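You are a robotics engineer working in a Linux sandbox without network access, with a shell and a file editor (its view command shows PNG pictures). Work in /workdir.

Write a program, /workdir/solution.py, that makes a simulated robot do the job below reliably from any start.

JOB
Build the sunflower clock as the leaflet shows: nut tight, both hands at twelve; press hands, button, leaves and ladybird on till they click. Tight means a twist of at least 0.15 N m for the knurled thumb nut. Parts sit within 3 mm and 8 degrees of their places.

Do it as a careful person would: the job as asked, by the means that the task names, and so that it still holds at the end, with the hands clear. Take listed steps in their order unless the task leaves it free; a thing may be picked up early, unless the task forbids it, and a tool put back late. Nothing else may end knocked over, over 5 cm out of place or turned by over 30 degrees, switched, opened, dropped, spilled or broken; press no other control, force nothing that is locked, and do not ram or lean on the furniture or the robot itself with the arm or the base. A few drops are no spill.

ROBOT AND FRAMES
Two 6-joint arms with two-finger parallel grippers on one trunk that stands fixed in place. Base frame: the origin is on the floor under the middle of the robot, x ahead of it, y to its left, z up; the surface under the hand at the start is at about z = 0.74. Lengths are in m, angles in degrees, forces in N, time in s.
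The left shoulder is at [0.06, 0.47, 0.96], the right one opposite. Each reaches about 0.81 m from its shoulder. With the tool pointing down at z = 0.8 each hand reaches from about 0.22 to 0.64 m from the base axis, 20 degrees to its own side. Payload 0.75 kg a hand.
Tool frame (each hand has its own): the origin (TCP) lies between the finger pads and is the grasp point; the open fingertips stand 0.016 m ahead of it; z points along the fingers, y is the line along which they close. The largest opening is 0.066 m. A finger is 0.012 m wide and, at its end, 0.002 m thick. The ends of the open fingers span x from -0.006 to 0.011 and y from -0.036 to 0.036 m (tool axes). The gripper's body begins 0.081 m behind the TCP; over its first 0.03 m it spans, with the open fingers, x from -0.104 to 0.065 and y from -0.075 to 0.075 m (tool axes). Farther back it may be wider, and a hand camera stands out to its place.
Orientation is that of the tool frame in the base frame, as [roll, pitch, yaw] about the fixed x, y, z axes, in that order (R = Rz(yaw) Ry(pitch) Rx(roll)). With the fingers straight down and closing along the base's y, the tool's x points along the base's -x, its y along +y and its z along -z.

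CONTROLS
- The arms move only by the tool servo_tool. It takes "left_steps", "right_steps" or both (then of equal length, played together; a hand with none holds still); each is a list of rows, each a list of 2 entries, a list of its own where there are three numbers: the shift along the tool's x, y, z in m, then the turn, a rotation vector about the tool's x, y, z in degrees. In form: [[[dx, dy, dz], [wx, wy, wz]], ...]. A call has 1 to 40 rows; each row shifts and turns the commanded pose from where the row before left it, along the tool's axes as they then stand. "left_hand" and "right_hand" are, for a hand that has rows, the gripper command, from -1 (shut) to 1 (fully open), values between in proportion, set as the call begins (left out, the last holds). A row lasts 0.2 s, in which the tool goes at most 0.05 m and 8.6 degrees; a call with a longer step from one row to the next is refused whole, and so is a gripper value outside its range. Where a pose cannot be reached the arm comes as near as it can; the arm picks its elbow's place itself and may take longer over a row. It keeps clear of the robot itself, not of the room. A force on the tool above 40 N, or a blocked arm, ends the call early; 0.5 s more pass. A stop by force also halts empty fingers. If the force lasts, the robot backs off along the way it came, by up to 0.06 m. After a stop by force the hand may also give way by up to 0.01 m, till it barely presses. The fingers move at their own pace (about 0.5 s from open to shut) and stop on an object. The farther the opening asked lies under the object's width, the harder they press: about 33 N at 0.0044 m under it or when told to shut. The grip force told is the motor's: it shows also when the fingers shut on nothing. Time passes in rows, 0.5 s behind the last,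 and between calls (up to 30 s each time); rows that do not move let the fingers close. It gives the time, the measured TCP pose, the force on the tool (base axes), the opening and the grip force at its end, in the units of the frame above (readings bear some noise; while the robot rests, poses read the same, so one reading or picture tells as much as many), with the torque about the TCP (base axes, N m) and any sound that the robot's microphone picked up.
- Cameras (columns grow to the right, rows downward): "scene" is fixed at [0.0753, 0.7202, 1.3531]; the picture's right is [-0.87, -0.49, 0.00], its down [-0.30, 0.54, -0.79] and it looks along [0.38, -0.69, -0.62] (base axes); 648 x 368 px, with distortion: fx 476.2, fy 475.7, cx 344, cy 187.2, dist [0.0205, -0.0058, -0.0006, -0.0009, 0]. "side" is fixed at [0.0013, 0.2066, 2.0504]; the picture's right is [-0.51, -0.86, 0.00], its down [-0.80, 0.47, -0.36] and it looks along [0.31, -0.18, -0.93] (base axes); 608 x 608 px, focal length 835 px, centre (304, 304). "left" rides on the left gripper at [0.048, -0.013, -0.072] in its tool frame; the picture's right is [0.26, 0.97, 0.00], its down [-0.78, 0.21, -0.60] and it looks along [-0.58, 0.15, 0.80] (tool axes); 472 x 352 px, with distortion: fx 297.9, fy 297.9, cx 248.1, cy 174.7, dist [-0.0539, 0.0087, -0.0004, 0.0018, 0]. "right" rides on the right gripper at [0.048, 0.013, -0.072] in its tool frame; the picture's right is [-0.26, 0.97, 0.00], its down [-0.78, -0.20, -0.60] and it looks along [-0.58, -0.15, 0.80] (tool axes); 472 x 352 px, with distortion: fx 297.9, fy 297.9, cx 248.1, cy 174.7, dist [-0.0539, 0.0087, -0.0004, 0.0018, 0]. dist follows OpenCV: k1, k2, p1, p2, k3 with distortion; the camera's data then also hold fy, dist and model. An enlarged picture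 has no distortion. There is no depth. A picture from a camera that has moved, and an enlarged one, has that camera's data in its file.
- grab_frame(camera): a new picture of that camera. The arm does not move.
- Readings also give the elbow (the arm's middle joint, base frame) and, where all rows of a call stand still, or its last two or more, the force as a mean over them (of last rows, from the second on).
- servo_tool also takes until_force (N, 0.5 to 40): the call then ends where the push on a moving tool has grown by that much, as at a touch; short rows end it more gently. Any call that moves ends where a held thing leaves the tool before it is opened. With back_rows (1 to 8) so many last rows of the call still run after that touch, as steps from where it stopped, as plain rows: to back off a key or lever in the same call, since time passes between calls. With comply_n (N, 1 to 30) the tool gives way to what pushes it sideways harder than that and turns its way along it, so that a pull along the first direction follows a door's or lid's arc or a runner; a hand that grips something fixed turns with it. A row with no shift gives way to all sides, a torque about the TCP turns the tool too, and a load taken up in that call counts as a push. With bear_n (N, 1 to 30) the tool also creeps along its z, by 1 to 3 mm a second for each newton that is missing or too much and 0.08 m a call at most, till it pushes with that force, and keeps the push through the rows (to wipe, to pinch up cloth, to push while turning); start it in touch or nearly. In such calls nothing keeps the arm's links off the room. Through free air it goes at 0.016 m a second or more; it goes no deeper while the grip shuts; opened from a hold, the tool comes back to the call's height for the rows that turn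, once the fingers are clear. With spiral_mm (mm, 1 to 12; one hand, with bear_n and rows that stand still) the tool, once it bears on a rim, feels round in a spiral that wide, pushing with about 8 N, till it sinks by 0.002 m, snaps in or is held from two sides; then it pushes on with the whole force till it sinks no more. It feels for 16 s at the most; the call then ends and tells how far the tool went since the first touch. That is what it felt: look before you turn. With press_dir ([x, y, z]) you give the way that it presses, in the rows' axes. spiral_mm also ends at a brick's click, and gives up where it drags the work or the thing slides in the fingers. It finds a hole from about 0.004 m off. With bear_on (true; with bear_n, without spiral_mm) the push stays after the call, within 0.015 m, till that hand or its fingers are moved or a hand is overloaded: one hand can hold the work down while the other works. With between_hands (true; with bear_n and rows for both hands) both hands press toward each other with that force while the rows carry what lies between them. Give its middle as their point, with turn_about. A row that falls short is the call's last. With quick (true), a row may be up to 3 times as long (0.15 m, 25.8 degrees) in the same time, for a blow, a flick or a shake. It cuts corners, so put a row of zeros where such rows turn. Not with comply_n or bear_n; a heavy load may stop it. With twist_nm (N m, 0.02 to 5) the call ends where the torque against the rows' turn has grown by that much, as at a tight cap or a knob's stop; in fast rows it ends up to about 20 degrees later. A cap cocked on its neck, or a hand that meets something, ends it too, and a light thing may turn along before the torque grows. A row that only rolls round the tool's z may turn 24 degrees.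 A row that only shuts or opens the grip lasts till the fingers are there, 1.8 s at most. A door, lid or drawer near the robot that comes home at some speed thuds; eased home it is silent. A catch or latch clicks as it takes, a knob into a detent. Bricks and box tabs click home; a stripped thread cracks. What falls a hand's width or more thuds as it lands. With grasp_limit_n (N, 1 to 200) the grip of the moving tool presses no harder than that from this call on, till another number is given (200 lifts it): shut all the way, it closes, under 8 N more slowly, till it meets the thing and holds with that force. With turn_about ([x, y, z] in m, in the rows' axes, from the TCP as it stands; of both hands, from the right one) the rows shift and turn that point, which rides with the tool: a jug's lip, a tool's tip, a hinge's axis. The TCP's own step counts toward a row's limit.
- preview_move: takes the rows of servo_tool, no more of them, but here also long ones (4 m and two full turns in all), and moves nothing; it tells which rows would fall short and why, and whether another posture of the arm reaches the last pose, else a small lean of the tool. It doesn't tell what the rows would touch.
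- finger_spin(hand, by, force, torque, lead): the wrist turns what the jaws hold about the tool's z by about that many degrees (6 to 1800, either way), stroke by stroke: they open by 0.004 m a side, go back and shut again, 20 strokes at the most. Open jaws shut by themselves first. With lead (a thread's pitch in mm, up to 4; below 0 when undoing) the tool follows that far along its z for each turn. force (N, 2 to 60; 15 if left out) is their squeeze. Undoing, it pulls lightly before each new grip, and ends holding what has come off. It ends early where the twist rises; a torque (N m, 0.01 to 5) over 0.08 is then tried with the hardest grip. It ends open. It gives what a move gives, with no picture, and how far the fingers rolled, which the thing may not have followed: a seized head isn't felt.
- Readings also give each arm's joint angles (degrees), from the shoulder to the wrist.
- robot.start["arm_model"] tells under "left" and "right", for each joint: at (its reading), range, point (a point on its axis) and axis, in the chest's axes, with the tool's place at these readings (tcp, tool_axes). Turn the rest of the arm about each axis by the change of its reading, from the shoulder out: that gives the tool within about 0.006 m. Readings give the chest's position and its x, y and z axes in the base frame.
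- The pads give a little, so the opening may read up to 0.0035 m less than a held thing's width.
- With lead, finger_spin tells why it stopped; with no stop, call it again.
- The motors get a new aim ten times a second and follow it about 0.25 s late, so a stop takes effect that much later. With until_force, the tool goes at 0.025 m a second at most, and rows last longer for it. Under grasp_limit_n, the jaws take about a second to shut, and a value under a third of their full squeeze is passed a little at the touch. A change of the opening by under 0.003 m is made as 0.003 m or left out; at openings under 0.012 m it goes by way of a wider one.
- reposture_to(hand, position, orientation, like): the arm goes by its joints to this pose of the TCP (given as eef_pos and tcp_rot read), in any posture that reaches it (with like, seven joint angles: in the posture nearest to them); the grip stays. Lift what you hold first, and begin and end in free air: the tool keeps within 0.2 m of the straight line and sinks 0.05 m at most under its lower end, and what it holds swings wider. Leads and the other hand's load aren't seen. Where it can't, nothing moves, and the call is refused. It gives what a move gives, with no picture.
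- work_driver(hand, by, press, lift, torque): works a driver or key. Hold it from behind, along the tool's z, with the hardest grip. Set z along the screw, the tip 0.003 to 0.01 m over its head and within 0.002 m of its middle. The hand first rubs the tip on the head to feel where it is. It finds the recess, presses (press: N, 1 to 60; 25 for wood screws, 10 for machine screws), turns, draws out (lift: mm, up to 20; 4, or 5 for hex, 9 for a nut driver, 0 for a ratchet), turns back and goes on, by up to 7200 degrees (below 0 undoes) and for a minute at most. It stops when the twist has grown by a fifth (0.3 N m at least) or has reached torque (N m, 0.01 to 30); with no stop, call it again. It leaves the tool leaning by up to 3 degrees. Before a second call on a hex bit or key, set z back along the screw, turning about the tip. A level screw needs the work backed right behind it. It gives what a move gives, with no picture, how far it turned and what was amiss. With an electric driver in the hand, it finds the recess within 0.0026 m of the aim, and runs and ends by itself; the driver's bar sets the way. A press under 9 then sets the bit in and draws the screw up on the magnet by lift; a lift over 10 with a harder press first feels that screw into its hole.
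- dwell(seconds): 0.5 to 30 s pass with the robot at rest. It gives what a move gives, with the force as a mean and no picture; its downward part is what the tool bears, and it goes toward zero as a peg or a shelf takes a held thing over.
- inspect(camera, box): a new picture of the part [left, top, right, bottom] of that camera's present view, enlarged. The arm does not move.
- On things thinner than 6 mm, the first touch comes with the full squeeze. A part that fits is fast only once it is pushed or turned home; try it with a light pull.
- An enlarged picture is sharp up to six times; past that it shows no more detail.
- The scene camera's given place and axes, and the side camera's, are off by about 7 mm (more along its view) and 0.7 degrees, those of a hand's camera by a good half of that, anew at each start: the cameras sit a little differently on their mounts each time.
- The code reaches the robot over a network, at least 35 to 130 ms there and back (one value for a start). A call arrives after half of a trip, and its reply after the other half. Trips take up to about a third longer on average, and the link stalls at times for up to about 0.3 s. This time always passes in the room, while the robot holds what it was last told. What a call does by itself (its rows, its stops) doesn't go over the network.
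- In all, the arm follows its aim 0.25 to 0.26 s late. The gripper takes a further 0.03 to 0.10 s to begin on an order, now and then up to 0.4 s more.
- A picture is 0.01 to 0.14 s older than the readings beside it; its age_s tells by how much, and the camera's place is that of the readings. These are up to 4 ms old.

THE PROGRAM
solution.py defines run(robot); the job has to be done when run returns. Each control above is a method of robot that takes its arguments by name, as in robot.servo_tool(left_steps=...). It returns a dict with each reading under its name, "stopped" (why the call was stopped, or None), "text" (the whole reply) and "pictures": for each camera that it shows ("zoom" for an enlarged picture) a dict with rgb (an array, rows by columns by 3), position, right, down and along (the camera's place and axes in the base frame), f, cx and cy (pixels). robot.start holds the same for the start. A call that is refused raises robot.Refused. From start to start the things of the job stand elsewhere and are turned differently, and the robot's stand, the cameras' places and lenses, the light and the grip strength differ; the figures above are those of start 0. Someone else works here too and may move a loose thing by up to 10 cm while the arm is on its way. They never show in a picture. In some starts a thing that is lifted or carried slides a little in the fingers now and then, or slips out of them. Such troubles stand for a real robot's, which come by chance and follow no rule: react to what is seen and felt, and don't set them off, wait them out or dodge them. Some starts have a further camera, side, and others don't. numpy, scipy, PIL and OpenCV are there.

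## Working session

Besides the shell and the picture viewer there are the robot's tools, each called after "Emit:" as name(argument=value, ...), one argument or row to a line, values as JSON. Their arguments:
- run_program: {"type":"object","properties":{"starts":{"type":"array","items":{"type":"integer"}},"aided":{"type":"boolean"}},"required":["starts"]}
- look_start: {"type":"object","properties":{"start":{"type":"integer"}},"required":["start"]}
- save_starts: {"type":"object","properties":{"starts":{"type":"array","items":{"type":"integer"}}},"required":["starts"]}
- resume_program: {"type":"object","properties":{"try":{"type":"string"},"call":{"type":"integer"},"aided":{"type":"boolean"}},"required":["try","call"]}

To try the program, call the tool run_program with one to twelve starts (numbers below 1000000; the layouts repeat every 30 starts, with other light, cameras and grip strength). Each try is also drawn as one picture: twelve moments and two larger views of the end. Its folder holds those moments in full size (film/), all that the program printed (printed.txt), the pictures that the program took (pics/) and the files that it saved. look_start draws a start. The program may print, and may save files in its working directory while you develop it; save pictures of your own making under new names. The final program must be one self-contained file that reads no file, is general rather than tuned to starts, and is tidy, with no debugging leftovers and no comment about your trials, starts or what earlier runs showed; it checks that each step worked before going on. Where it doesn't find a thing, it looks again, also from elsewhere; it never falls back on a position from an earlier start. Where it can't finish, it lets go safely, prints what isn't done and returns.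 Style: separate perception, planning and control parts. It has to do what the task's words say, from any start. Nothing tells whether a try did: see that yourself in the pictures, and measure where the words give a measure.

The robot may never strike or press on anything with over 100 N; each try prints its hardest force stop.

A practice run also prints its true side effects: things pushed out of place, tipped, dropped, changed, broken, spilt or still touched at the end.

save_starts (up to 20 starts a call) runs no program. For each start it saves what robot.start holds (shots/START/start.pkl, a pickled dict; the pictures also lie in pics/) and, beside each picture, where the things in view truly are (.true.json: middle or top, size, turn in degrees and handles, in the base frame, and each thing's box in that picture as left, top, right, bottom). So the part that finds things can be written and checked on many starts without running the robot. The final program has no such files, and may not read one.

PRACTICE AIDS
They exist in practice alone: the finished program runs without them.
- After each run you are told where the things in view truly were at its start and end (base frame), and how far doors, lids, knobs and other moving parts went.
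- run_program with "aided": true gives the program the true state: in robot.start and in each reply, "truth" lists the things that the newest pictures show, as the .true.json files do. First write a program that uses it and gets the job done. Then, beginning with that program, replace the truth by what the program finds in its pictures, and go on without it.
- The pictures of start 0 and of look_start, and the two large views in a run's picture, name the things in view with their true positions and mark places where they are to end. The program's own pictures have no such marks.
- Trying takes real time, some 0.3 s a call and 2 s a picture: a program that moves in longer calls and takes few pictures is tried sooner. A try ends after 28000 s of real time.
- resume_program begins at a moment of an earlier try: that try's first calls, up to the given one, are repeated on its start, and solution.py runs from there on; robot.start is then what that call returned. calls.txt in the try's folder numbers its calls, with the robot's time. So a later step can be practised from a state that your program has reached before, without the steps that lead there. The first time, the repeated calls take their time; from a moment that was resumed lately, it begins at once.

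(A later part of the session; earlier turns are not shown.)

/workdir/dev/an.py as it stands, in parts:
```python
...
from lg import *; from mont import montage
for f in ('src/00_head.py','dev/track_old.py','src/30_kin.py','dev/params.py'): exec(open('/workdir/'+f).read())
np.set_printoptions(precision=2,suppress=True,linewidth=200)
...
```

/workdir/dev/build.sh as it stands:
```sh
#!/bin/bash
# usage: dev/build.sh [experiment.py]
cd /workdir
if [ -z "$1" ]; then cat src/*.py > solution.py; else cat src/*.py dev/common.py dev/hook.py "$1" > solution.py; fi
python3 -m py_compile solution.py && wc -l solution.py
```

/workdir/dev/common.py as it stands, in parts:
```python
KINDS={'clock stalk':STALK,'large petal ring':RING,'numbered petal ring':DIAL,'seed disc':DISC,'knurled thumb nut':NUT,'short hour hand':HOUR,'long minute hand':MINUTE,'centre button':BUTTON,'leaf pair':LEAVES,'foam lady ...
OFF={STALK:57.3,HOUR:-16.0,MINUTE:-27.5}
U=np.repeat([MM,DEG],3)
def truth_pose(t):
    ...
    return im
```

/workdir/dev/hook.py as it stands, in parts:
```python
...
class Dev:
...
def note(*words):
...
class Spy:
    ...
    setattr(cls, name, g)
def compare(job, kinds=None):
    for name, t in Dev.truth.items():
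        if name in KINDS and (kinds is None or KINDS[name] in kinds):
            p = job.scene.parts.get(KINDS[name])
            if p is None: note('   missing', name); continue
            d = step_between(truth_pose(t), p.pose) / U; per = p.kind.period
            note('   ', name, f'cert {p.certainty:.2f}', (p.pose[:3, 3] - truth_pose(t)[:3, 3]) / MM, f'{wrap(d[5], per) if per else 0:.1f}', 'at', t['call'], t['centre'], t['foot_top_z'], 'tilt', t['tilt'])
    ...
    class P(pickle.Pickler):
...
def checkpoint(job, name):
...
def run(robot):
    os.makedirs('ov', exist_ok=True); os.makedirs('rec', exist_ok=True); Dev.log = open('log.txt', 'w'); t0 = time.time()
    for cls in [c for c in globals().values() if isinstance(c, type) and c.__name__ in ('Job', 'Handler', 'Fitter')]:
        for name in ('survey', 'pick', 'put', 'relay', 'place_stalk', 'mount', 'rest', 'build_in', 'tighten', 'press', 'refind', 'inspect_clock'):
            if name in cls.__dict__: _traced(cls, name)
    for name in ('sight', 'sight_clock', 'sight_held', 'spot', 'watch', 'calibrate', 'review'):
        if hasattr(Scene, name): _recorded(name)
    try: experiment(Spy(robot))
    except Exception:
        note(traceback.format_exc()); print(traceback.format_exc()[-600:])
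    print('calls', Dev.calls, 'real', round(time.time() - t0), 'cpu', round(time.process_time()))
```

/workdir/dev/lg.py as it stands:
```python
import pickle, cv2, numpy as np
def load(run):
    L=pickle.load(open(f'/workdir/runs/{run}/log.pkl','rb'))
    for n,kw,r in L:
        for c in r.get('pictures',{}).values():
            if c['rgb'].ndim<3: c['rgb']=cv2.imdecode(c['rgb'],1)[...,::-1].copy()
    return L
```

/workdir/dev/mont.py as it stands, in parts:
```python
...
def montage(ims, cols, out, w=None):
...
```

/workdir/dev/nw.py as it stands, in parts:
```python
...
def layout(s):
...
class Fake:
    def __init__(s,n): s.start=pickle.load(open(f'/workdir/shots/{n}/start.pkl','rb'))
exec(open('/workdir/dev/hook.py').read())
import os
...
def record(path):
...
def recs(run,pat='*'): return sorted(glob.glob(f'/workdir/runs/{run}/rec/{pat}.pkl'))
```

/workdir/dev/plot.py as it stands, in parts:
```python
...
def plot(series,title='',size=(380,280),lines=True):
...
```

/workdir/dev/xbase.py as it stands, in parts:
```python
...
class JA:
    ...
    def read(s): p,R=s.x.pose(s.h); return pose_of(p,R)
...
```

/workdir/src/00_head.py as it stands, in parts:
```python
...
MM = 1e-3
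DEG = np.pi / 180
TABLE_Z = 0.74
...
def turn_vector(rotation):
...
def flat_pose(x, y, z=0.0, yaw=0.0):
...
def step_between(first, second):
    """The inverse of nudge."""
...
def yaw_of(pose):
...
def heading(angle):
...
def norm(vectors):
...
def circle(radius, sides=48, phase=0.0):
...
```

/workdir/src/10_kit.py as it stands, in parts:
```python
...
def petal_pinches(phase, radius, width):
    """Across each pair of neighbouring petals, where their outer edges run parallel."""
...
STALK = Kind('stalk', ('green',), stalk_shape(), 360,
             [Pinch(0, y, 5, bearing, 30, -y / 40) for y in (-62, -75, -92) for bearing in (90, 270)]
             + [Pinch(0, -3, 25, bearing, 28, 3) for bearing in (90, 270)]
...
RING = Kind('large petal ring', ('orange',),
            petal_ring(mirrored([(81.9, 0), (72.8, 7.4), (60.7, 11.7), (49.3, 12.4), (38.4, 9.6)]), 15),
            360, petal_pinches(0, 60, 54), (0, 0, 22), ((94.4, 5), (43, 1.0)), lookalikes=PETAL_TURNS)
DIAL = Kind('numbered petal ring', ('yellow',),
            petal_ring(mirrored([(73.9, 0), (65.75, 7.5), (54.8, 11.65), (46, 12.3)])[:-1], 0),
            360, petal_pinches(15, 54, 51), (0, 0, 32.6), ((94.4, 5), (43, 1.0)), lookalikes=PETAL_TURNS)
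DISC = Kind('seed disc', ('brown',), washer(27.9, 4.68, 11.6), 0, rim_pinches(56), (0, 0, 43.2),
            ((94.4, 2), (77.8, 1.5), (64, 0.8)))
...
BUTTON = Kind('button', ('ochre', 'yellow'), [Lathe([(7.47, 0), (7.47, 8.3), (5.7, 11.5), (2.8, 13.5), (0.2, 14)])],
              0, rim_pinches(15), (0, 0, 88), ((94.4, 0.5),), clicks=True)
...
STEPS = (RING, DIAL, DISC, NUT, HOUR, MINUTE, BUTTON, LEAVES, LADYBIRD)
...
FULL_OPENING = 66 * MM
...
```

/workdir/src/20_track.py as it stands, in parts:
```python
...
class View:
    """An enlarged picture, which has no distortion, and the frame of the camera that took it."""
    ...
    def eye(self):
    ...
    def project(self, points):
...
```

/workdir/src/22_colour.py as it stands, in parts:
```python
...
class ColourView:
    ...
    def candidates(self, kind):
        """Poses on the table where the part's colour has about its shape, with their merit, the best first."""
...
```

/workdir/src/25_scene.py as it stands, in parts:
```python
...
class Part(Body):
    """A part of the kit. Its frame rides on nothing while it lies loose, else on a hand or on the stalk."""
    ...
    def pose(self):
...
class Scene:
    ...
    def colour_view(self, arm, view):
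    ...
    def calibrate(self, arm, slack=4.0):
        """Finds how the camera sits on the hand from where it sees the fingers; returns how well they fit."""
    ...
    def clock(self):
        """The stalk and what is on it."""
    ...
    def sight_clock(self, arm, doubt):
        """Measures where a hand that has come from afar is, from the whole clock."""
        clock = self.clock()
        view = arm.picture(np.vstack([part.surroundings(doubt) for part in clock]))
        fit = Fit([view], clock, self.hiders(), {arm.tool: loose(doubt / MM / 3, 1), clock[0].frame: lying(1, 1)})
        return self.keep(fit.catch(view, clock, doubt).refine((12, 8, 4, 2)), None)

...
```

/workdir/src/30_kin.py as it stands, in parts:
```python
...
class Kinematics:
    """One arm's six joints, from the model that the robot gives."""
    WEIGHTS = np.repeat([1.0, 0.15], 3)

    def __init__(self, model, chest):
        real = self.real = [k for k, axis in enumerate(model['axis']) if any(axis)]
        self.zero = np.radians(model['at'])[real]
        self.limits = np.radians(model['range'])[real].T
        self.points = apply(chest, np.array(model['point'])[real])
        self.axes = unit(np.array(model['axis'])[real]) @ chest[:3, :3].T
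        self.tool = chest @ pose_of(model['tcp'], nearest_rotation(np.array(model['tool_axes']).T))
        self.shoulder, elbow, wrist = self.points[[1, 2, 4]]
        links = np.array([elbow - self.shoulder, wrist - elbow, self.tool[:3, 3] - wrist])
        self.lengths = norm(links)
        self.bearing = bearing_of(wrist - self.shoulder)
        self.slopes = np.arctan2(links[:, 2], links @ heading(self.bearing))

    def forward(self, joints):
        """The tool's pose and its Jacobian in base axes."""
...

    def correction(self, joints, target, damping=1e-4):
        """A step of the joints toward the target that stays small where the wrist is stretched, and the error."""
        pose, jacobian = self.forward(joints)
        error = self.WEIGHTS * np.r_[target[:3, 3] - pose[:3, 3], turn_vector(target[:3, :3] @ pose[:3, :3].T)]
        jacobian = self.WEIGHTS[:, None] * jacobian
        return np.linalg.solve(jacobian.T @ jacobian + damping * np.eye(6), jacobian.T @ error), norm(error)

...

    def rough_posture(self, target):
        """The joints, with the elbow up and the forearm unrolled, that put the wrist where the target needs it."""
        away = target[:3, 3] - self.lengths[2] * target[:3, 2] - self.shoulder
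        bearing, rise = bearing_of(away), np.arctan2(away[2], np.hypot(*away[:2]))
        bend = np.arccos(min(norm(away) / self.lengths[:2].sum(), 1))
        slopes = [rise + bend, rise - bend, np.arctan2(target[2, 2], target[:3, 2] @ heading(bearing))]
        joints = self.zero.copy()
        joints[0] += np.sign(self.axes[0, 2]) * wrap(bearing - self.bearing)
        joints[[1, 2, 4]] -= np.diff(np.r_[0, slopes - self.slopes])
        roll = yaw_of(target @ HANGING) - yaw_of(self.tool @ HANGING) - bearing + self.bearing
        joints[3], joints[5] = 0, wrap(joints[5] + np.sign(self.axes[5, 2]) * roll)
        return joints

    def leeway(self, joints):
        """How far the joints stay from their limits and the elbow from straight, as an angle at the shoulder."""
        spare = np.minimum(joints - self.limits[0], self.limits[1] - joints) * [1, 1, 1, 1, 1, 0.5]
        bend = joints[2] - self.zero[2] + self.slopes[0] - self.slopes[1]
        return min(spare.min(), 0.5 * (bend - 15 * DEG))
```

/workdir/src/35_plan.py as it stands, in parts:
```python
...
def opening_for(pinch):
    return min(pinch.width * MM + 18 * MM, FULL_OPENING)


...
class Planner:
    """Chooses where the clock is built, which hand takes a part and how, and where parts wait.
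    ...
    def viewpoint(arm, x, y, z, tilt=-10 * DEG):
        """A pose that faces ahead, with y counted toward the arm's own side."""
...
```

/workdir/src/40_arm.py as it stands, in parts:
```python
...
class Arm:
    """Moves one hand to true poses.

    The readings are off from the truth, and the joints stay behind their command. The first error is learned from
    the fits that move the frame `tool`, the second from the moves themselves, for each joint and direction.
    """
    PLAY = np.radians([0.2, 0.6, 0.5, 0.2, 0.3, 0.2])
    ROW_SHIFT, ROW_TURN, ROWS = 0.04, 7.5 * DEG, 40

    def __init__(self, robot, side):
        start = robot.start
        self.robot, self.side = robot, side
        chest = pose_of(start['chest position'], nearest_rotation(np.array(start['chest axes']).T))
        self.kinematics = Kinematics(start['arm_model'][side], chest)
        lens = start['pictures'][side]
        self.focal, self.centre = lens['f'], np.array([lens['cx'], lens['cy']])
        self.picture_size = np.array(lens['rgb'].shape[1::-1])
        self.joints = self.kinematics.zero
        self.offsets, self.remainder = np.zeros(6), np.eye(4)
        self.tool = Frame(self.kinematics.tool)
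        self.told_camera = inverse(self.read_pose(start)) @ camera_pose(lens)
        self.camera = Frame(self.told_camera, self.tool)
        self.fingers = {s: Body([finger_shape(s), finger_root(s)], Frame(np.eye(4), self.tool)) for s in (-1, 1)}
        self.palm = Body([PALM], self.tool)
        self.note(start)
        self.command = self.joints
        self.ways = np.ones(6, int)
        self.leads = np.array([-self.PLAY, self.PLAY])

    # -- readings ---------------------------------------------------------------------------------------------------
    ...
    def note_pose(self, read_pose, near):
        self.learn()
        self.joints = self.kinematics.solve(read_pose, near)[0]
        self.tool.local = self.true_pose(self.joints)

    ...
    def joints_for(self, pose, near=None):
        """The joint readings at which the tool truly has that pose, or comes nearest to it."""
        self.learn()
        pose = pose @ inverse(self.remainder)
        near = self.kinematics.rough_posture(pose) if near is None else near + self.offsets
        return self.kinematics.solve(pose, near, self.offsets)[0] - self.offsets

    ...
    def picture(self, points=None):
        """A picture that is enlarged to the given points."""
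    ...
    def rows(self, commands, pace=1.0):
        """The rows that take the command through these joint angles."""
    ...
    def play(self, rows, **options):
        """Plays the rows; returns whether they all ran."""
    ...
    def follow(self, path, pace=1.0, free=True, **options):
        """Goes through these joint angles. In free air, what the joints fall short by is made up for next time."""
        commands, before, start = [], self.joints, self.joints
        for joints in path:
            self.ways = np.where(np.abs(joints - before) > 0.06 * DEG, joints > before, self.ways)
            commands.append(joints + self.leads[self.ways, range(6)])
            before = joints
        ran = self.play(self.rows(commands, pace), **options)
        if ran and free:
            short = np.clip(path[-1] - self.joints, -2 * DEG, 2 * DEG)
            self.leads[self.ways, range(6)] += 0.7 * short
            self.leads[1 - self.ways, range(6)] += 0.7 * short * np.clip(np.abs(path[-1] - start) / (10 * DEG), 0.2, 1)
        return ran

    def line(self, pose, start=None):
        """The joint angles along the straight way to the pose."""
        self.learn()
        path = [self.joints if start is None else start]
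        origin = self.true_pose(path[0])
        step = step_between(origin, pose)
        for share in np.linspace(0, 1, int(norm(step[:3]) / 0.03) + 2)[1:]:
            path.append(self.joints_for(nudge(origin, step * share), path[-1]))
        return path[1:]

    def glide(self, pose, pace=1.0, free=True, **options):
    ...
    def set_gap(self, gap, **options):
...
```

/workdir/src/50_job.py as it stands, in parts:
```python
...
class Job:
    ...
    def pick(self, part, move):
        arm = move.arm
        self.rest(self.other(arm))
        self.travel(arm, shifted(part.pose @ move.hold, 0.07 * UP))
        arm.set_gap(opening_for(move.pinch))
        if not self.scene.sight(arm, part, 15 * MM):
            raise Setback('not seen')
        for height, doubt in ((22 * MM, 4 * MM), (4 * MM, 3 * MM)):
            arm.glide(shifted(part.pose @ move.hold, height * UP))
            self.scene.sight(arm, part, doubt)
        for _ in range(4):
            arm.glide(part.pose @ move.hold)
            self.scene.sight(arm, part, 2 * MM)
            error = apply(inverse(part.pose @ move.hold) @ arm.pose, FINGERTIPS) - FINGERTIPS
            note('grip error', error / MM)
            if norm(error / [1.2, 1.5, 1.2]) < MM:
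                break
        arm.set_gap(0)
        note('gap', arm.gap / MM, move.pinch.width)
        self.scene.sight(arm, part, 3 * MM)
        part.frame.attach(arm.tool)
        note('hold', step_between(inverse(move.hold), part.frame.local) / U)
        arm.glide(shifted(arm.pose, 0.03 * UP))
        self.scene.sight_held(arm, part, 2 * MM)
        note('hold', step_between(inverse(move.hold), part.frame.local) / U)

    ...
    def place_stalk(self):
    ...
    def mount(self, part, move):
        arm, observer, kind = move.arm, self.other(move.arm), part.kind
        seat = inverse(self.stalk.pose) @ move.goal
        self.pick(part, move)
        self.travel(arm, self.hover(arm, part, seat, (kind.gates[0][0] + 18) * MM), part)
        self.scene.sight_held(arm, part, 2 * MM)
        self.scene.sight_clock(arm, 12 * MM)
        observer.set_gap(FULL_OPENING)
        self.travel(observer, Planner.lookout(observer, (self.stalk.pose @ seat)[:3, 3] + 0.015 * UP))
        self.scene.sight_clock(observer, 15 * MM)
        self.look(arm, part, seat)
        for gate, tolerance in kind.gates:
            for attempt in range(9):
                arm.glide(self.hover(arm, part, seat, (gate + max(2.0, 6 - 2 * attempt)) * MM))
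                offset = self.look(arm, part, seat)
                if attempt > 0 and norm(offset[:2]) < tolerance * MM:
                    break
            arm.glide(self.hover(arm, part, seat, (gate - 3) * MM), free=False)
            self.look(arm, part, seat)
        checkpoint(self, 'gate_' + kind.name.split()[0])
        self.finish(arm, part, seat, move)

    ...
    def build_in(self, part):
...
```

View /workdir/tmp/a.png

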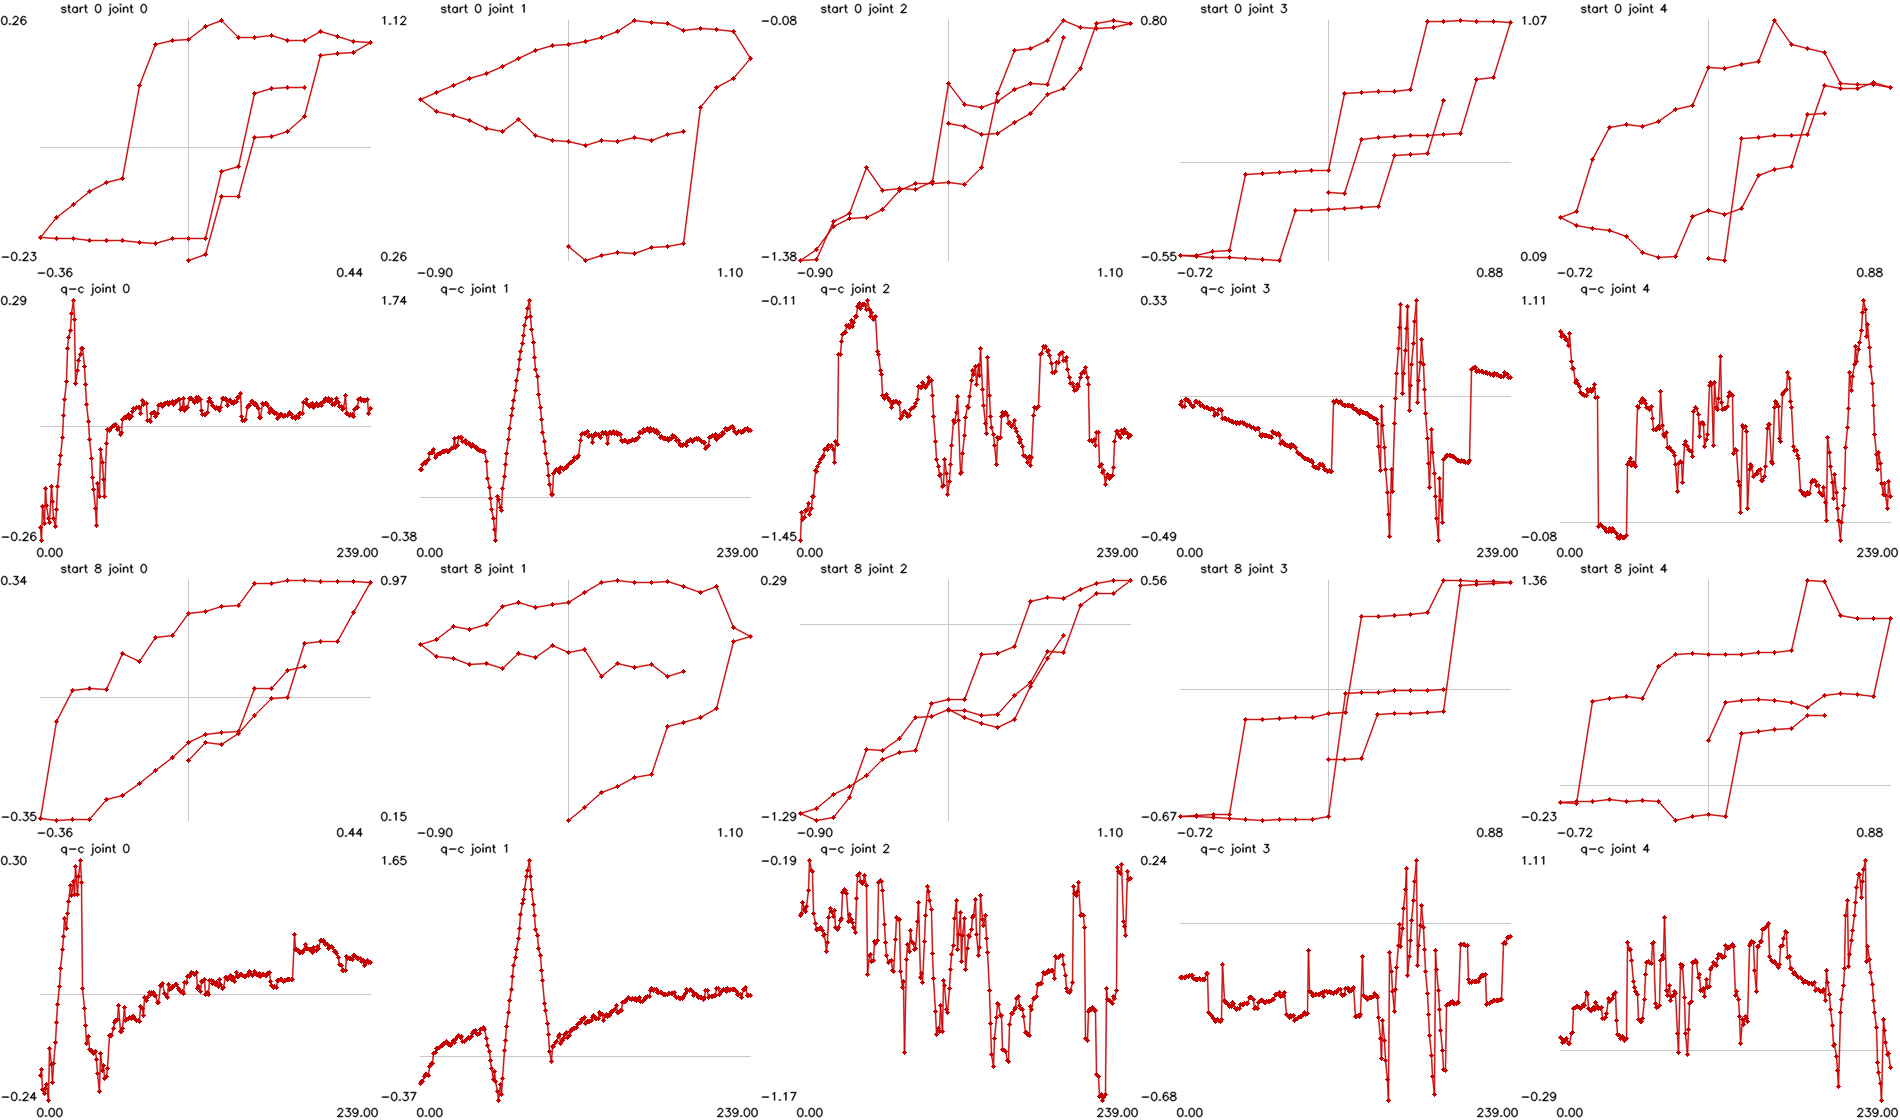

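```bash
cd /workdir; cat > tmp/f2.py <<'E'
exec(open('/workdir/dev/nw.py').read())
from plot import *
ims=[]
for s in (0,8):
    k=Arm(Fake(s),'left').kinematics
    D=pickle.load(open(f'/workdir/runs/014_start{s}/data.pkl','rb')); J=np.array([d[0] for d in D])
    E=np.array([step_between(k.pose(d[1]),k.pose(d[2]))/U for d in D]); T0=k.pose(D[0][2]); P=np.array([step_between(T0,k.pose(d[2]))/U for d in D]); n=np.arange(len(D))
    for j,t in enumerate(('radial','tangential','down')): ims.append(plot([(n,E[:,j]),(n,P[:,j]*(np.abs(P[:,j])<6))],t+' err(red) pos(green)',(620,280)))
    for j,t in enumerate(('rx','ry','rz')): ims.append(plot([(n,E[:,3+j])],t,(620,280)))
montage(ims,3,'/workdir/tmp/a.png')
E
python3 tmp/f2.py; sed -n '100,112p' runs/014_start8/log.txt | cut -c1-120
```

```text
[196]   . servo_ l 1  t 86.60 F [-3.6, 6.5, -0.2]  M [-0.15, -0.06, -0.01] gap 65.90  
[198]   . servo_ l 1  t 87.40 F [-1.4, 2.5, 0.9]  M [0.02, 0.01, -0.02] gap 65.90  
[200]   . servo_ l 1  t 88.20 F [-1.3, 1.7, 0.2]  M [-0.01, 0.0, -0.03] gap 65.90  
[202]   . servo_ l 1  t 89.00 F [-0.5, 1.2, 1.6]  M [0.14, 0.07, -0.01] gap 65.90  
[204]   . servo_ l 1  t 89.80 F [-1.1, -0.3, -0.4]  M [-0.07, -0.07, 0.0] gap 65.90  
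[206]   . servo_ l 1  t 90.70 F [1.5, -1.9, 1.2]  M [0.06, 0.06, 0.03] gap 65.90  
[208]   . servo_ l 1  t 91.50 F [0.4, -1.5, 0.8]  M [0.09, 0.01, -0.01] gap 65.90  
[210]   . servo_ l 1  t 92.30 F [1.0, -0.5, 0.5]  M [0.02, -0.01, 0.02] gap 65.90  
[212]   . servo_ l 1  t 93.10 F [1.7, -1.6, 0.4]  M [0.08, 0.01, -0.01] gap 65.90  
[214]   . servo_ l 1  t 93.90 F [1.3, -1.7, 1.3]  M [0.13, 0.06, 0.0] gap 65.90  
[216]   . servo_ l 1  t 94.80 F [-1.2, 3.7, 0.9]  M [-0.08, -0.05, -0.02] gap 65.90  
[218]   . servo_ l 1  t 95.60 F [-0.3, 1.5, 0.6]  M [-0.05, -0.04, -0.01] gap 65.90  
[220]   . servo_ l 1  t 96.40 F [-1.0, 1.8, 1.5]  M [-0.06, -0.04, 0.02] gap 65.90  
```

View /workdir/tmp/a.png

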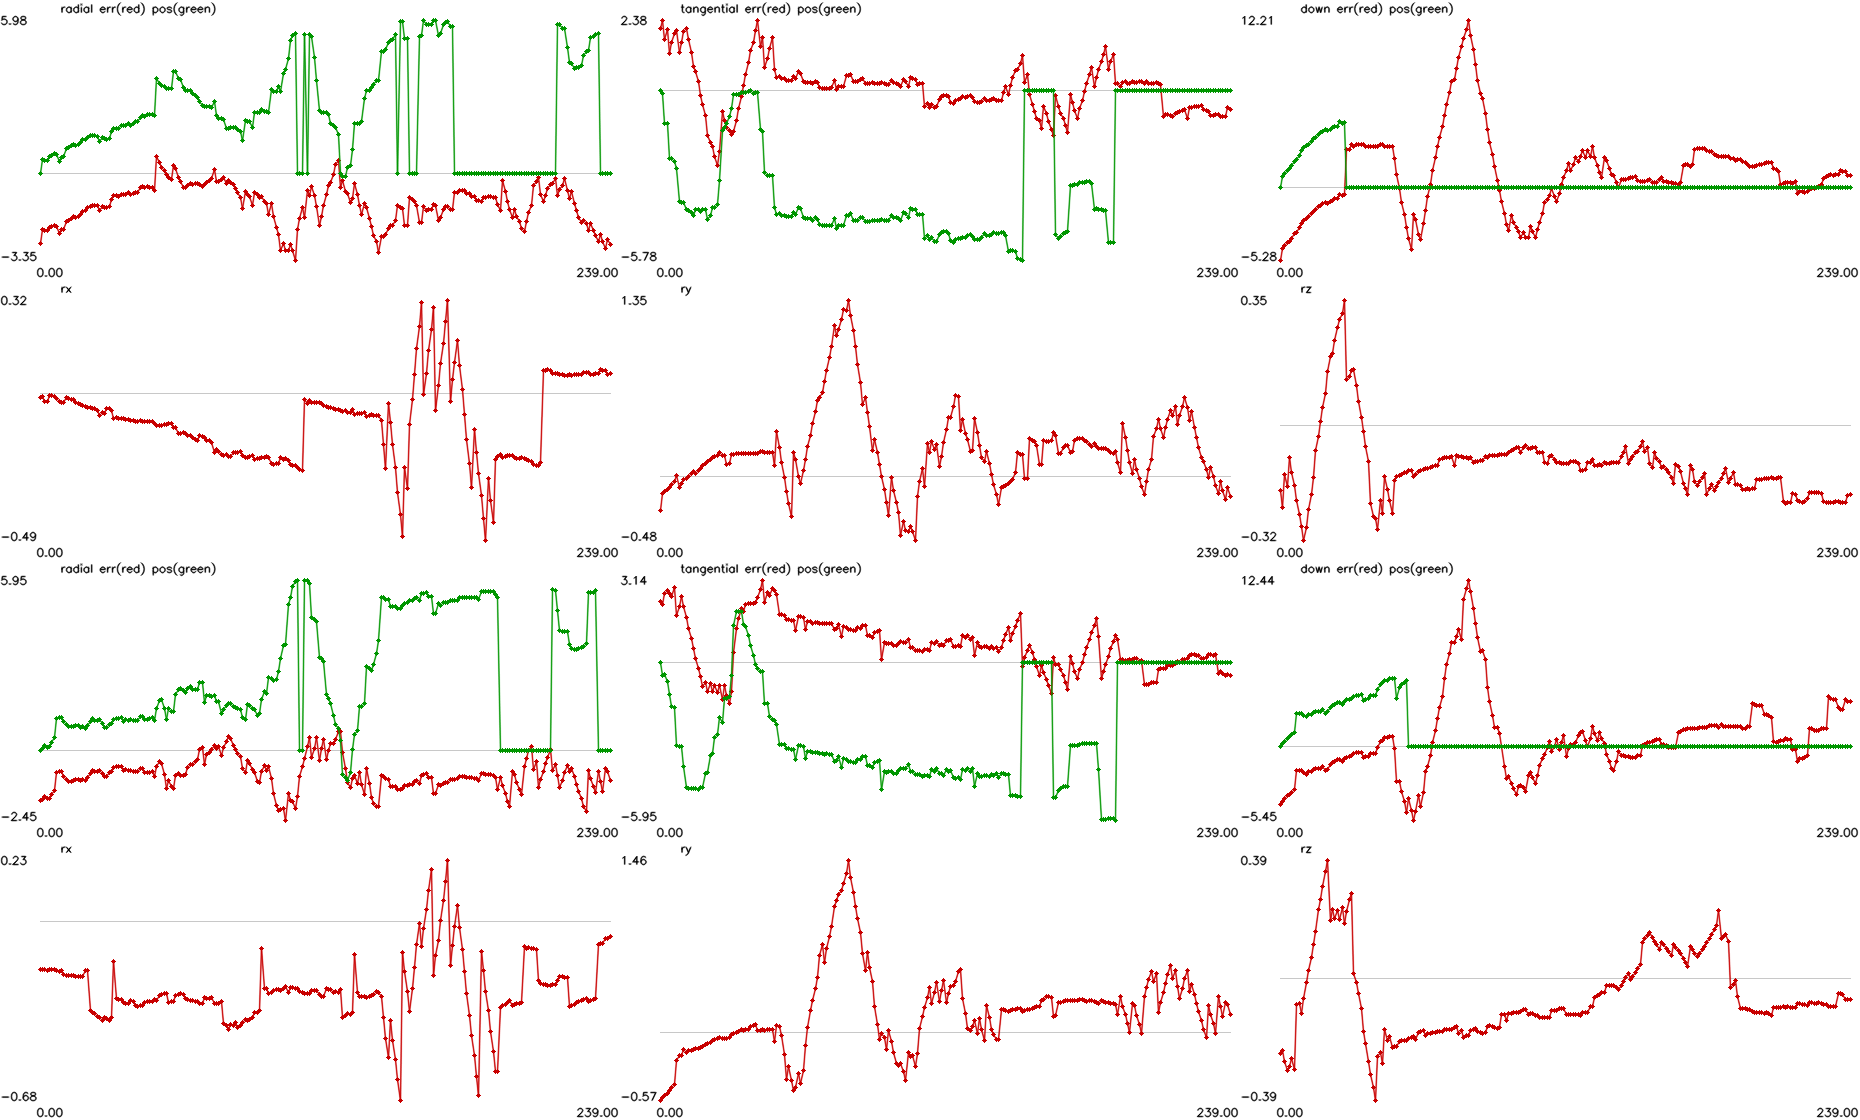

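```bash
cd /workdir; python3 - <<'E'
p='src/30_kin.py'; s=open(p).read()
s=s.replace("""        self.slopes = np.arctan2(links[:, 2], links @ heading(self.bearing))
""","""        self.slopes = np.arctan2(links[:, 2], links @ heading(self.bearing))
        self.limits[0, 2] = self.zero[2] + self.slopes[1] - self.slopes[0] + self.LEAST_BEND
""").replace("""    WEIGHTS = np.repeat([1.0, 0.15], 3)
""","""    WEIGHTS = np.repeat([1.0, 0.15], 3)
    LEAST_BEND = 18 * DEG
""")
i=s.index("    def correction("); j=s.index("    def rough_posture")
s=s[:i]+'''    def correction(self, joints, target, damping=1e-4, movable=True):
        """A step of the joints toward the target that stays small where the wrist is stretched, and the error."""
        pose, jacobian = self.forward(joints)
        error = self.WEIGHTS * np.r_[target[:3, 3] - pose[:3, 3], turn_vector(target[:3, :3] @ pose[:3, :3].T)]
        jacobian = self.WEIGHTS[:, None] * jacobian * movable
        return np.linalg.solve(jacobian.T @ jacobian + damping * np.eye(6), jacobian.T @ error), norm(error)

    def solve(self, target, joints, limits=(-np.inf, np.inf)):
        """The joints near the given ones, and within the limits, that come closest to the target."""
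        joints = np.clip(joints, *limits)
        for _ in range(15):
            step, miss = self.correction(joints, target)
            if miss < 0.02 * MM:
                break
            blocked = np.where(step > 0, joints >= limits[1], joints <= limits[0])
            if blocked.any():
                step, _ = self.correction(joints, target, movable=~blocked)
            joints = np.clip(joints + step * min(1, 0.5 / max(np.abs(step).max(), 1e-9)), *limits)
        return joints

'''+s[j:]
i=s.index("    def leeway(")
s=s[:i]+'''    def leeway(self, joints):
        """How far the joints stay from their limits, as an angle at the shoulder."""
        return (np.minimum(joints - self.limits[0], self.limits[1] - joints) * [1, 1, 0.5, 1, 1, 0.5]).min()
'''
open(p,'w').write(s)
p='src/40_arm.py'; s=open(p).read()
s=s.replace("self.kinematics.solve(read_pose, near)[0]","self.kinematics.solve(read_pose, near)")
s=s.replace("return self.kinematics.solve(pose, near, self.offsets)[0] - self.offsets","return self.kinematics.solve(pose, near, self.kinematics.limits + self.offsets + self.SPARE) - self.offsets")
s=s.replace("    PLAY = np.radians([0.2, 0.6, 0.5, 0.2, 0.3, 0.2])\n","    PLAY = np.radians([0.12, 0.6, 0.25, 0.12, 0.2, 0.2])\n    SPARE = np.radians([[1], [-1]])\n")
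s=s.replace("""        self.ways = np.ones(6, int)
        self.leads = np.array([-self.PLAY, self.PLAY])
""","""        self.ways, self.lead = np.zeros(6), np.zeros(6)
""")
i=s.index("        commands, before, start = [], self"); j=s.index("    def line(")
s=s[:i]+'''        commands, before = [], self.joints
        for joints in path:
            self.ways = np.where(np.abs(joints - before) > 0.06 * DEG, np.sign(joints - before), self.ways)
            commands.append(joints + self.lead + self.ways * self.PLAY)
            before = joints
        ran = self.play(self.rows(commands, pace), **options)
        if ran and free:
            self.lead += 0.6 * np.clip(path[-1] - self.joints, -2 * DEG, 2 * DEG)
        return ran

'''+s[j:]
open(p,'w').write(s)
p='src/10_kit.py'; s=open(p).read()
s=s.replace("petal_pinches(0, 60, 54)","petal_pinches(0, 66, 53)").replace("petal_pinches(15, 54, 51)","petal_pinches(15, 60.5, 50)").replace("for y in (-62, -75, -92)","for y in (-72, -90)")
open(p,'w').write(s)
p='src/35_plan.py'; s=open(p).read()
s=s.replace("return min(pinch.width * MM + 18 * MM, FULL_OPENING)","return (pinch.width + (11 if pinch.width > 45 else 18)) * MM")
open(p,'w').write(s)
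p='src/50_job.py'; s=open(p).read()
s=s.replace("        arm.set_gap(0)\n","        arm.set_gap(0, grasp_limit_n=14 if part.kind in (RING, DIAL, DISC) else 200)\n")
s=s.replace("            arm.glide(part.pose @ move.hold)\n","            arm.glide(part.pose @ move.hold, 0.05)\n").replace("(gate + max(2.0, 6 - 2 * attempt)) * MM))","(gate + max(2.0, 6 - 2 * attempt)) * MM), 0.1)").replace("(gate - 3) * MM), free=False)","(gate - 3) * MM), 0.1, free=False)")
open(p,'w').write(s)
p='src/25_scene.py'; s=open(p).read()
s=s.replace("""        clock = self.clock()
        post =""","""        clock = self.clock()
        clock[0].frame.local = flat_pose(*clock[0].pose[:2, 3], TABLE_Z, yaw_of(clock[0].pose))
        post =""")
open(p,'w').write(s)
p='dev/hook.py'; s=open(p).read()
s=s.replace("def compare(","""_follow = Arm.follow; MOVES = []
def _spy_follow(self, path, pace=1.0, free=True, **o):
    b, c = self.joints.copy(), self.command.copy(); ran = _follow(self, path, pace, free, **o)
    MOVES.append(dict(call=Dev.calls, side=self.side, before=b, c0=c, path=np.array(path), command=self.command.copy(), after=self.joints.copy(), free=free, ran=ran, pace=pace, ways=self.ways.copy(), offsets=self.offsets.copy()))
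    return ran
Arm.follow = _spy_follow
def compare(""").replace("    print('calls',","    pickle.dump(MOVES, open('moves.pkl', 'wb'))\n    print('calls',").replace("print(traceback.format_exc()[-600:])","print(traceback.format_exc()[-150:])")
open(p,'w').write(s)
E
cat > tmp/r1.py <<'E'
exec(open('/workdir/dev/nw.py').read())
for f in recs('013_start3','*spot*'):
    name,scene,a,k,r,truth=record(f); v=View(r.shots[0],a[0].camera); a[0].picture(); cv=scene.colour_view(a[0],v)
    t=truth_pose(layout(3)['centre button']); print(f[-14:],v.project(t[:3,3]),[(round(m,2),(p[:2,3]-t[:2,3])/MM) for m,p in cv.candidates(BUTTON)[:5]])
E
python3 tmp/r1.py; ls runs/013_start3/ov | grep button
```

```text
0013_spot_.pkl [117.07 -76.11] [(0.72, array([178. , -35.5])), (0.6, array([370., 656.])), (0.57, array([460.,  68.])), (0.41, array([145., 320.]))]
0027_spot_.pkl [122.04  91.6 ] [(0.77, array([251.5, -31. ])), (0.73, array([ 28., 512.])), (0.7, array([176.5,  89. ])), (0.69, array([-3.5,  3.5])), (0.56, array([-12.5, 455. ]))]
0040_spot_.pkl [-54.55  45.58] [(0.64, array([467.5,  89. ])), (0.59, array([ 64. , 525.5])), (0.47, array([ -5. , 465.5]))]
0051_spot_.pkl [ -71.96 -167.7 ] [(0.71, array([157. ,  63.5])), (0.67, array([452.5, 201.5])), (0.48, array([ 44.5, 570.5]))]
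0061_spot_.pkl [313.07 -44.66] [(0.62, array([ 164.5, -143.5])), (0.54, array([461.5, -55. ])), (0.54, array([163. ,  96.5]))]
0069_spot_.pkl [319.48  99.32] [(0.97, array([1. , 0.5])), (0.62, array([467.5, 113. ])), (0.6, array([139., -73.]))]
0074_spot_.pkl [491.86  54.54] [(0.8, array([ 254.5, -139. ]))]
0076_spot_.pkl [ 490.83 -130.4 ] [(0.6, array([191.5, -26.5]))]
0024_0015_examine_button.jpg
0025_0016_examine_button.jpg
0036_0025_examine_button.jpg
0037_0026_examine_button.jpg
0038_0027_examine_button.jpg
0047_0034_examine_button.jpg
0048_0035_examine_button.jpg
0049_0036_examine_button.jpg
0057_0042_examine_button.jpg
0058_0043_examine_button.jpg
0066_0048_examine_button.jpg
0067_0049_examine_button.jpg
0071_0051_examine_button.jpg
0072_0052_examine_button.jpg
```

```bash
cd /workdir; r=runs/013_start3;  python3 dev/mont.py tmp/a.png 4 0 $r/ov/007[012]* $r/ov/003[3-8]*  $r/ov/002[45]*
```

```text
(no output)
```

View /workdir/tmp/a.png

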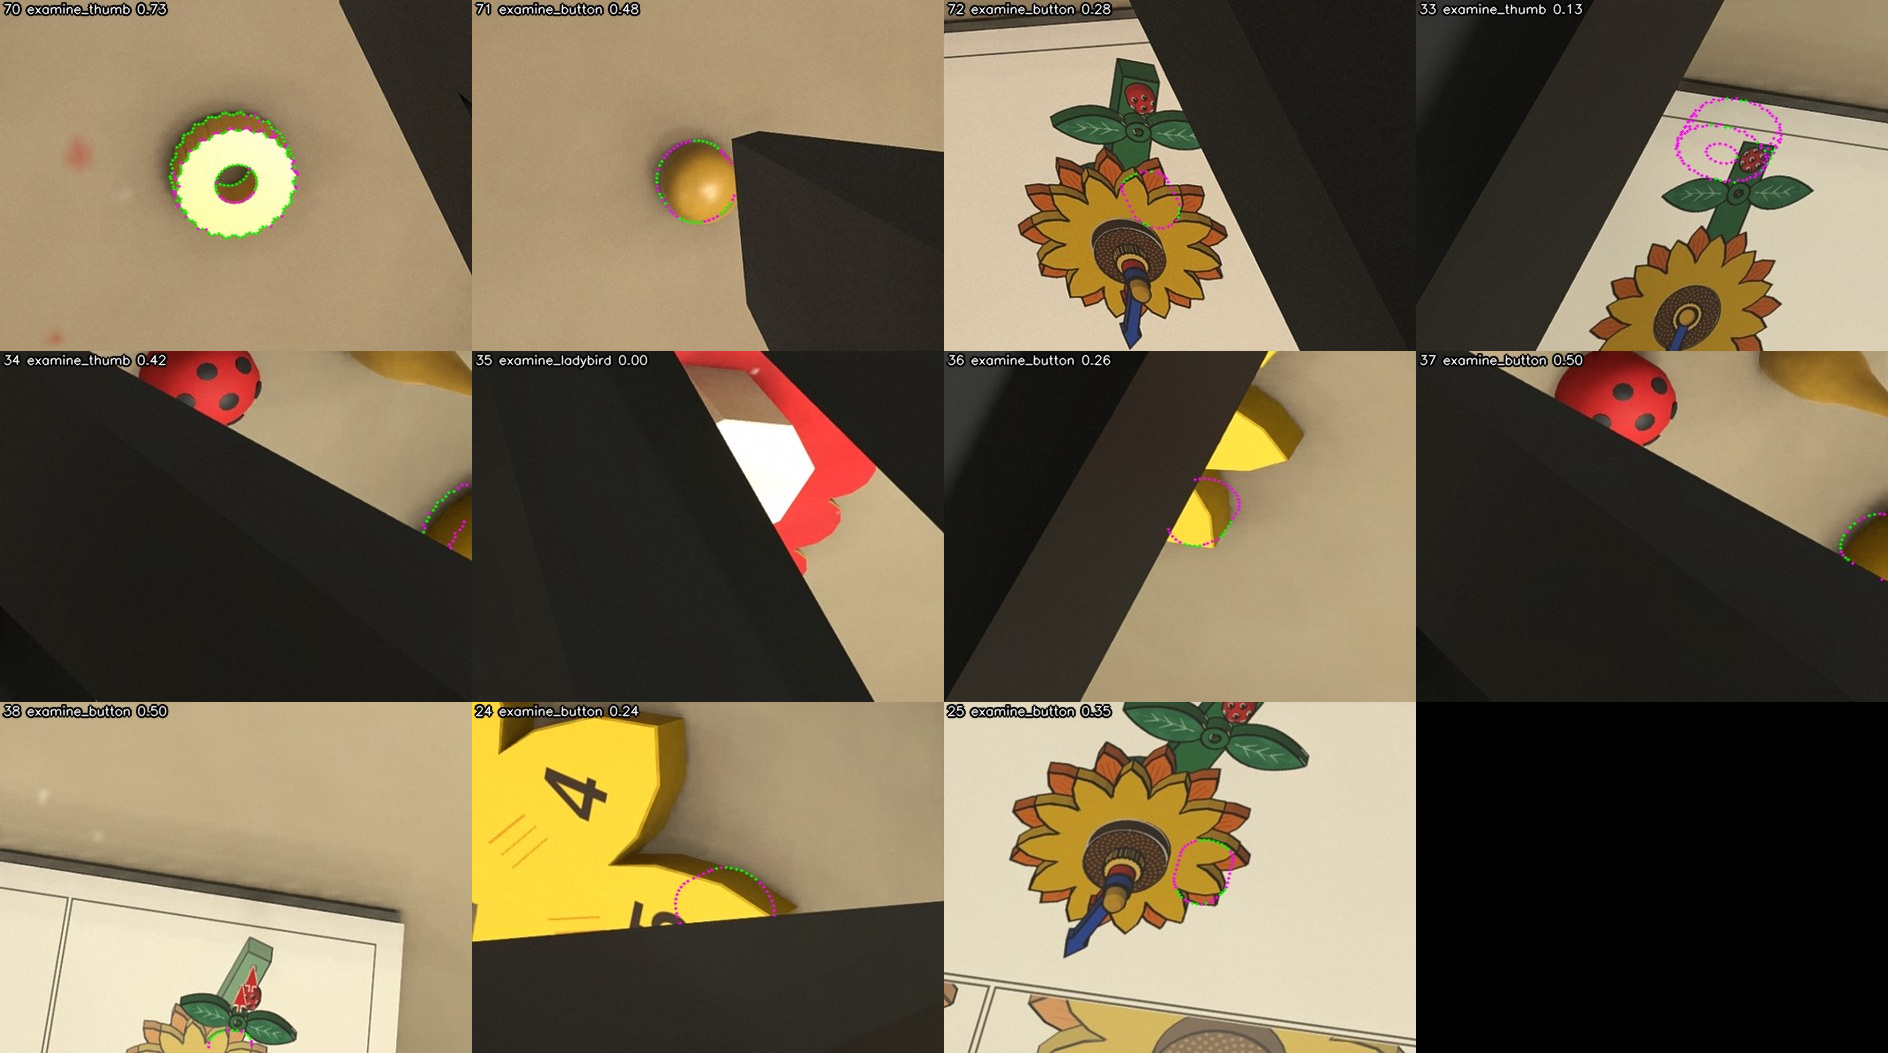

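```bash
cd /workdir; cat >> dev/hook.py <<'E'
def quick_survey(job):
    for arm in job.arms: job.calibrate(arm)
    job.robot.grab_frame(camera='scene')
    for n, t in Dev.truth.items():
        if n in KINDS: job.scene.parts[KINDS[n]] = Part(KINDS[n], truth_pose(t)); job.scene.parts[KINDS[n]].certainty = 1.0
    job.scene.strangers = np.vstack([circle(r, 16) + c for r, c in ((0.009, (0.282, 0.435)), (0.02, (0.332, 0.505)), (0.06, (0.482, 0.495)))])
    for arm in job.arms: arm.glide(Planner.viewpoint(arm, *job.REST))
    job.planner = Planner(job.scene); note('parts', len(job.scene.parts))
E
cat > dev/x1.py <<'E'
_pick = Job.pick
def pick2(self, part, move):
    try: return _pick(self, part, move)
    except Setback:
        self.robot.grab_frame(camera='scene'); note('truth used')
        part.frame.local = truth_pose(next(t for n, t in Dev.truth.items() if KINDS.get(n) is part.kind)); return _pick(self, part, move)
Job.pick = pick2
def experiment(robot):
    job = Job(robot); quick_survey(job)
    job.place_stalk(); checkpoint(job,'stalk')
    for kind in STEPS[:4]:
        job.build_in(job.scene.parts[kind]); checkpoint(job,kind.name.split()[0])
E
dev/build.sh dev/x1.py; python3 tmp/p1.py 0 8 26 13
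```

```text
1773 solution.py
0 [ 0.28 -0.02] 90 thum:r0/0 butt:r0/1 Sstal:l0/2 2s
8 [0.3 0. ] 110 thum:r0/1 hour:r0/1 Sstal:l0/2 seed:l15/1 butt:l52/10 lady:r25/4 4s
26 [0.37 0.  ] 70 seed:l0/1 butt:r0/0 Sstal:l25/5 lady:r15/16 lady:r15/15 lady:r15/15 lady:r15/15 ladybird FAIL 4s
13 [0.38 0.  ] 110 thum:l0/2 hour:r0/2 butt:r0/3 Sstal:l0/2 numb:r15/4 numb:r15/4 numb:r15/4 numb:r15/4 numbered petal ring FAIL seed:l33/3 [minu 5] 12s
```

Emit:
run_program(
  starts=[0,3,8],
  aided=true,
)

```text
start 0: the program ran to its end; ended at 331 s after 365 calls; force stops 0; side effects: none; picture: runs/015_start0/film.png
truly, at the start (base frame, m): clock stalk middle [0.336, 0.065, 0.787], turned -93.0 degrees; large petal ring middle [0.523, 0.279, 0.745], turned -100.0 degrees; numbered petal ring middle [0.485, -0.177, 0.745], turned 172.0 degrees; seed disc middle [0.336, 0.168, 0.746], turned -102.0 degrees; knurled thumb nut middle [0.376, -0.042, 0.745], turned 170.0 degrees; short hour hand middle [0.286, -0.139, 0.745], turned 30.0 degrees; long minute hand middle [0.371, -0.207, 0.745], turned -9.0 degrees; centre button middle [0.248, -0.061, 0.747], turned 34.0 degrees; leaf pair middle [0.318, 0.29, 0.746], turned -66.0 degrees; foam ladybird middle [0.263, 0.183, 0.749], turned -142.0 degrees; spire middle [0.282, 0.435, 0.758], turned -90.0 degrees
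truly, at the end (base frame, m): clock stalk middle [0.283, 0.014, 0.787], turned 179.0 degrees; large petal ring middle [0.282, -0.043, 0.767], turned 179.0 degrees; numbered petal ring middle [0.282, -0.043, 0.778], turned 177.0 degrees; seed disc middle [0.278, -0.012, 0.79], turned -96.0 degrees; knurled thumb nut middle [0.275, -0.018, 0.801], turned -136.0 degrees; short hour hand middle [0.286, -0.139, 0.745], turned 30.0 degrees; long minute hand middle [0.371, -0.207, 0.745], turned -9.0 degrees; centre button middle [0.333, -0.107, 0.747], turned 21.0 degrees; leaf pair middle [0.318, 0.29, 0.746], turned -66.0 degrees; foam ladybird middle [0.263, 0.183, 0.749], turned -142.0 degrees; spire middle [0.282, 0.435, 0.758], turned -90.0 degrees; onion dome middle [0.332, 0.505, 0.77], turned -90.0 degrees
calls 365 real 329 cpu 42

start 3: the program ran to its end; ended at 321 s after 365 calls; force stops 0; side effects: none; picture: runs/015_start3/film.png
truly, at the start (base frame, m): clock stalk middle [0.373, 0.063, 0.787], turned -95.0 degrees; large petal ring middle [0.411, 0.26, 0.745], turned 81.0 degrees; numbered petal ring middle [0.491, -0.115, 0.745], turned 167.0 degrees; seed disc middle [0.554, 0.093, 0.746], turned 77.0 degrees; knurled thumb nut middle [0.347, -0.049, 0.745], turned -138.0 degrees; short hour hand middle [0.303, -0.127, 0.745], turned -10.0 degrees; long minute hand middle [0.291, -0.206, 0.745], turned 133.0 degrees; centre button middle [0.285, -0.028, 0.747], turned 41.0 degrees; leaf pair middle [0.238, 0.227, 0.746], turned -108.0 degrees; foam ladybird middle [0.302, 0.392, 0.749], turned 83.0 degrees; spire middle [0.282, 0.435, 0.758], turned -90.0 degrees
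truly, at the end (base frame, m): clock stalk middle [0.29, 0.058, 0.787], turned -173.0 degrees; large petal ring middle [0.297, 0.001, 0.767], turned -173.0 degrees; numbered petal ring middle [0.296, 0.001, 0.778], turned -173.0 degrees; seed disc middle [0.297, 0.001, 0.79], turned -58.0 degrees; knurled thumb nut middle [0.297, 0.001, 0.806], turned -53.0 degrees; short hour hand middle [0.303, -0.127, 0.745], turned -10.0 degrees; long minute hand middle [0.291, -0.206, 0.745], turned 133.0 degrees; centre button middle [0.263, -0.109, 0.747], turned 39.0 degrees; leaf pair middle [0.238, 0.227, 0.746], turned -108.0 degrees; foam ladybird middle [0.302, 0.392, 0.749], turned 83.0 degrees; spire middle [0.282, 0.435, 0.758], turned -90.0 degrees; onion dome middle [0.332, 0.505, 0.77], turned -90.0 degrees; pavilion roof middle [0.482, 0.495, 0.763], turned -86.0 degrees; leaflet middle [0.754, 0.036, 0.873], turned -93.0 degrees
calls 365 real 299 cpu 37

start 8: the program ran to its end; ended at 151 s after 146 calls; force stops 0; side effects: none; picture: runs/015_start8/film.png
truly, at the start (base frame, m): clock stalk middle [0.333, 0.072, 0.787], turned 96.0 degrees; large petal ring middle [0.53, 0.242, 0.745], turned -72.0 degrees; numbered petal ring middle [0.531, -0.153, 0.745], turned -174.0 degrees; seed disc middle [0.517, 0.086, 0.746], turned 32.0 degrees; knurled thumb nut middle [0.303, -0.045, 0.745], turned 1.0 degrees; short hour hand middle [0.352, -0.06, 0.745], turned -163.0 degrees; long minute hand middle [0.373, -0.17, 0.745], turned 132.0 degrees; centre button middle [0.614, 0.006, 0.747], turned 47.0 degrees; leaf pair middle [0.298, 0.291, 0.746], turned -29.0 degrees; foam ladybird middle [0.509, -0.027, 0.749], turned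 -62.0 degrees; spire middle [0.282, 0.435, 0.758], turned -90.0 degrees; onion dome middle [0.332, 0.505, 0.77], turned -90.0 degrees
truly, at the end (base frame, m): clock stalk middle [0.28, 0.056, 0.787], turned -162.0 degrees; large petal ring middle [0.297, 0.001, 0.767], turned -162.0 degrees; numbered petal ring middle [0.531, -0.153, 0.745], turned -174.0 degrees; seed disc middle [0.517, 0.086, 0.746], turned 32.0 degrees; knurled thumb nut middle [0.332, -0.117, 0.745], turned 0.0 degrees; short hour hand middle [0.423, -0.049, 0.745], turned -153.0 degrees; long minute hand middle [0.373, -0.17, 0.745], turned 132.0 degrees; centre button middle [0.614, 0.006, 0.747], turned 47.0 degrees; leaf pair middle [0.298, 0.291, 0.746], turned -29.0 degrees; foam ladybird middle [0.509, -0.027, 0.749], turned -62.0 degrees; leaflet middle [0.772, -0.027, 0.873], turned -92.0 degrees; onion dome middle [0.332, 0.505, 0.77], turned -90.0 degrees; spire middle [0.282, 0.435, 0.758], turned -90.0 degrees; pavilion roof middle [0.482, 0.495, 0.763], turned -86.0 degrees; pavilion floor middle [0.427, 0.72, 0.754], turned -90.0 degrees
                          ~~~~~^^^^^^^^^^^^^^^^^^
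  File "solution.py", line 1501, in pick
    raise Setback('not seen')
<run_path>.Setback: not seen

calls 146 real 101 cpu 11
```

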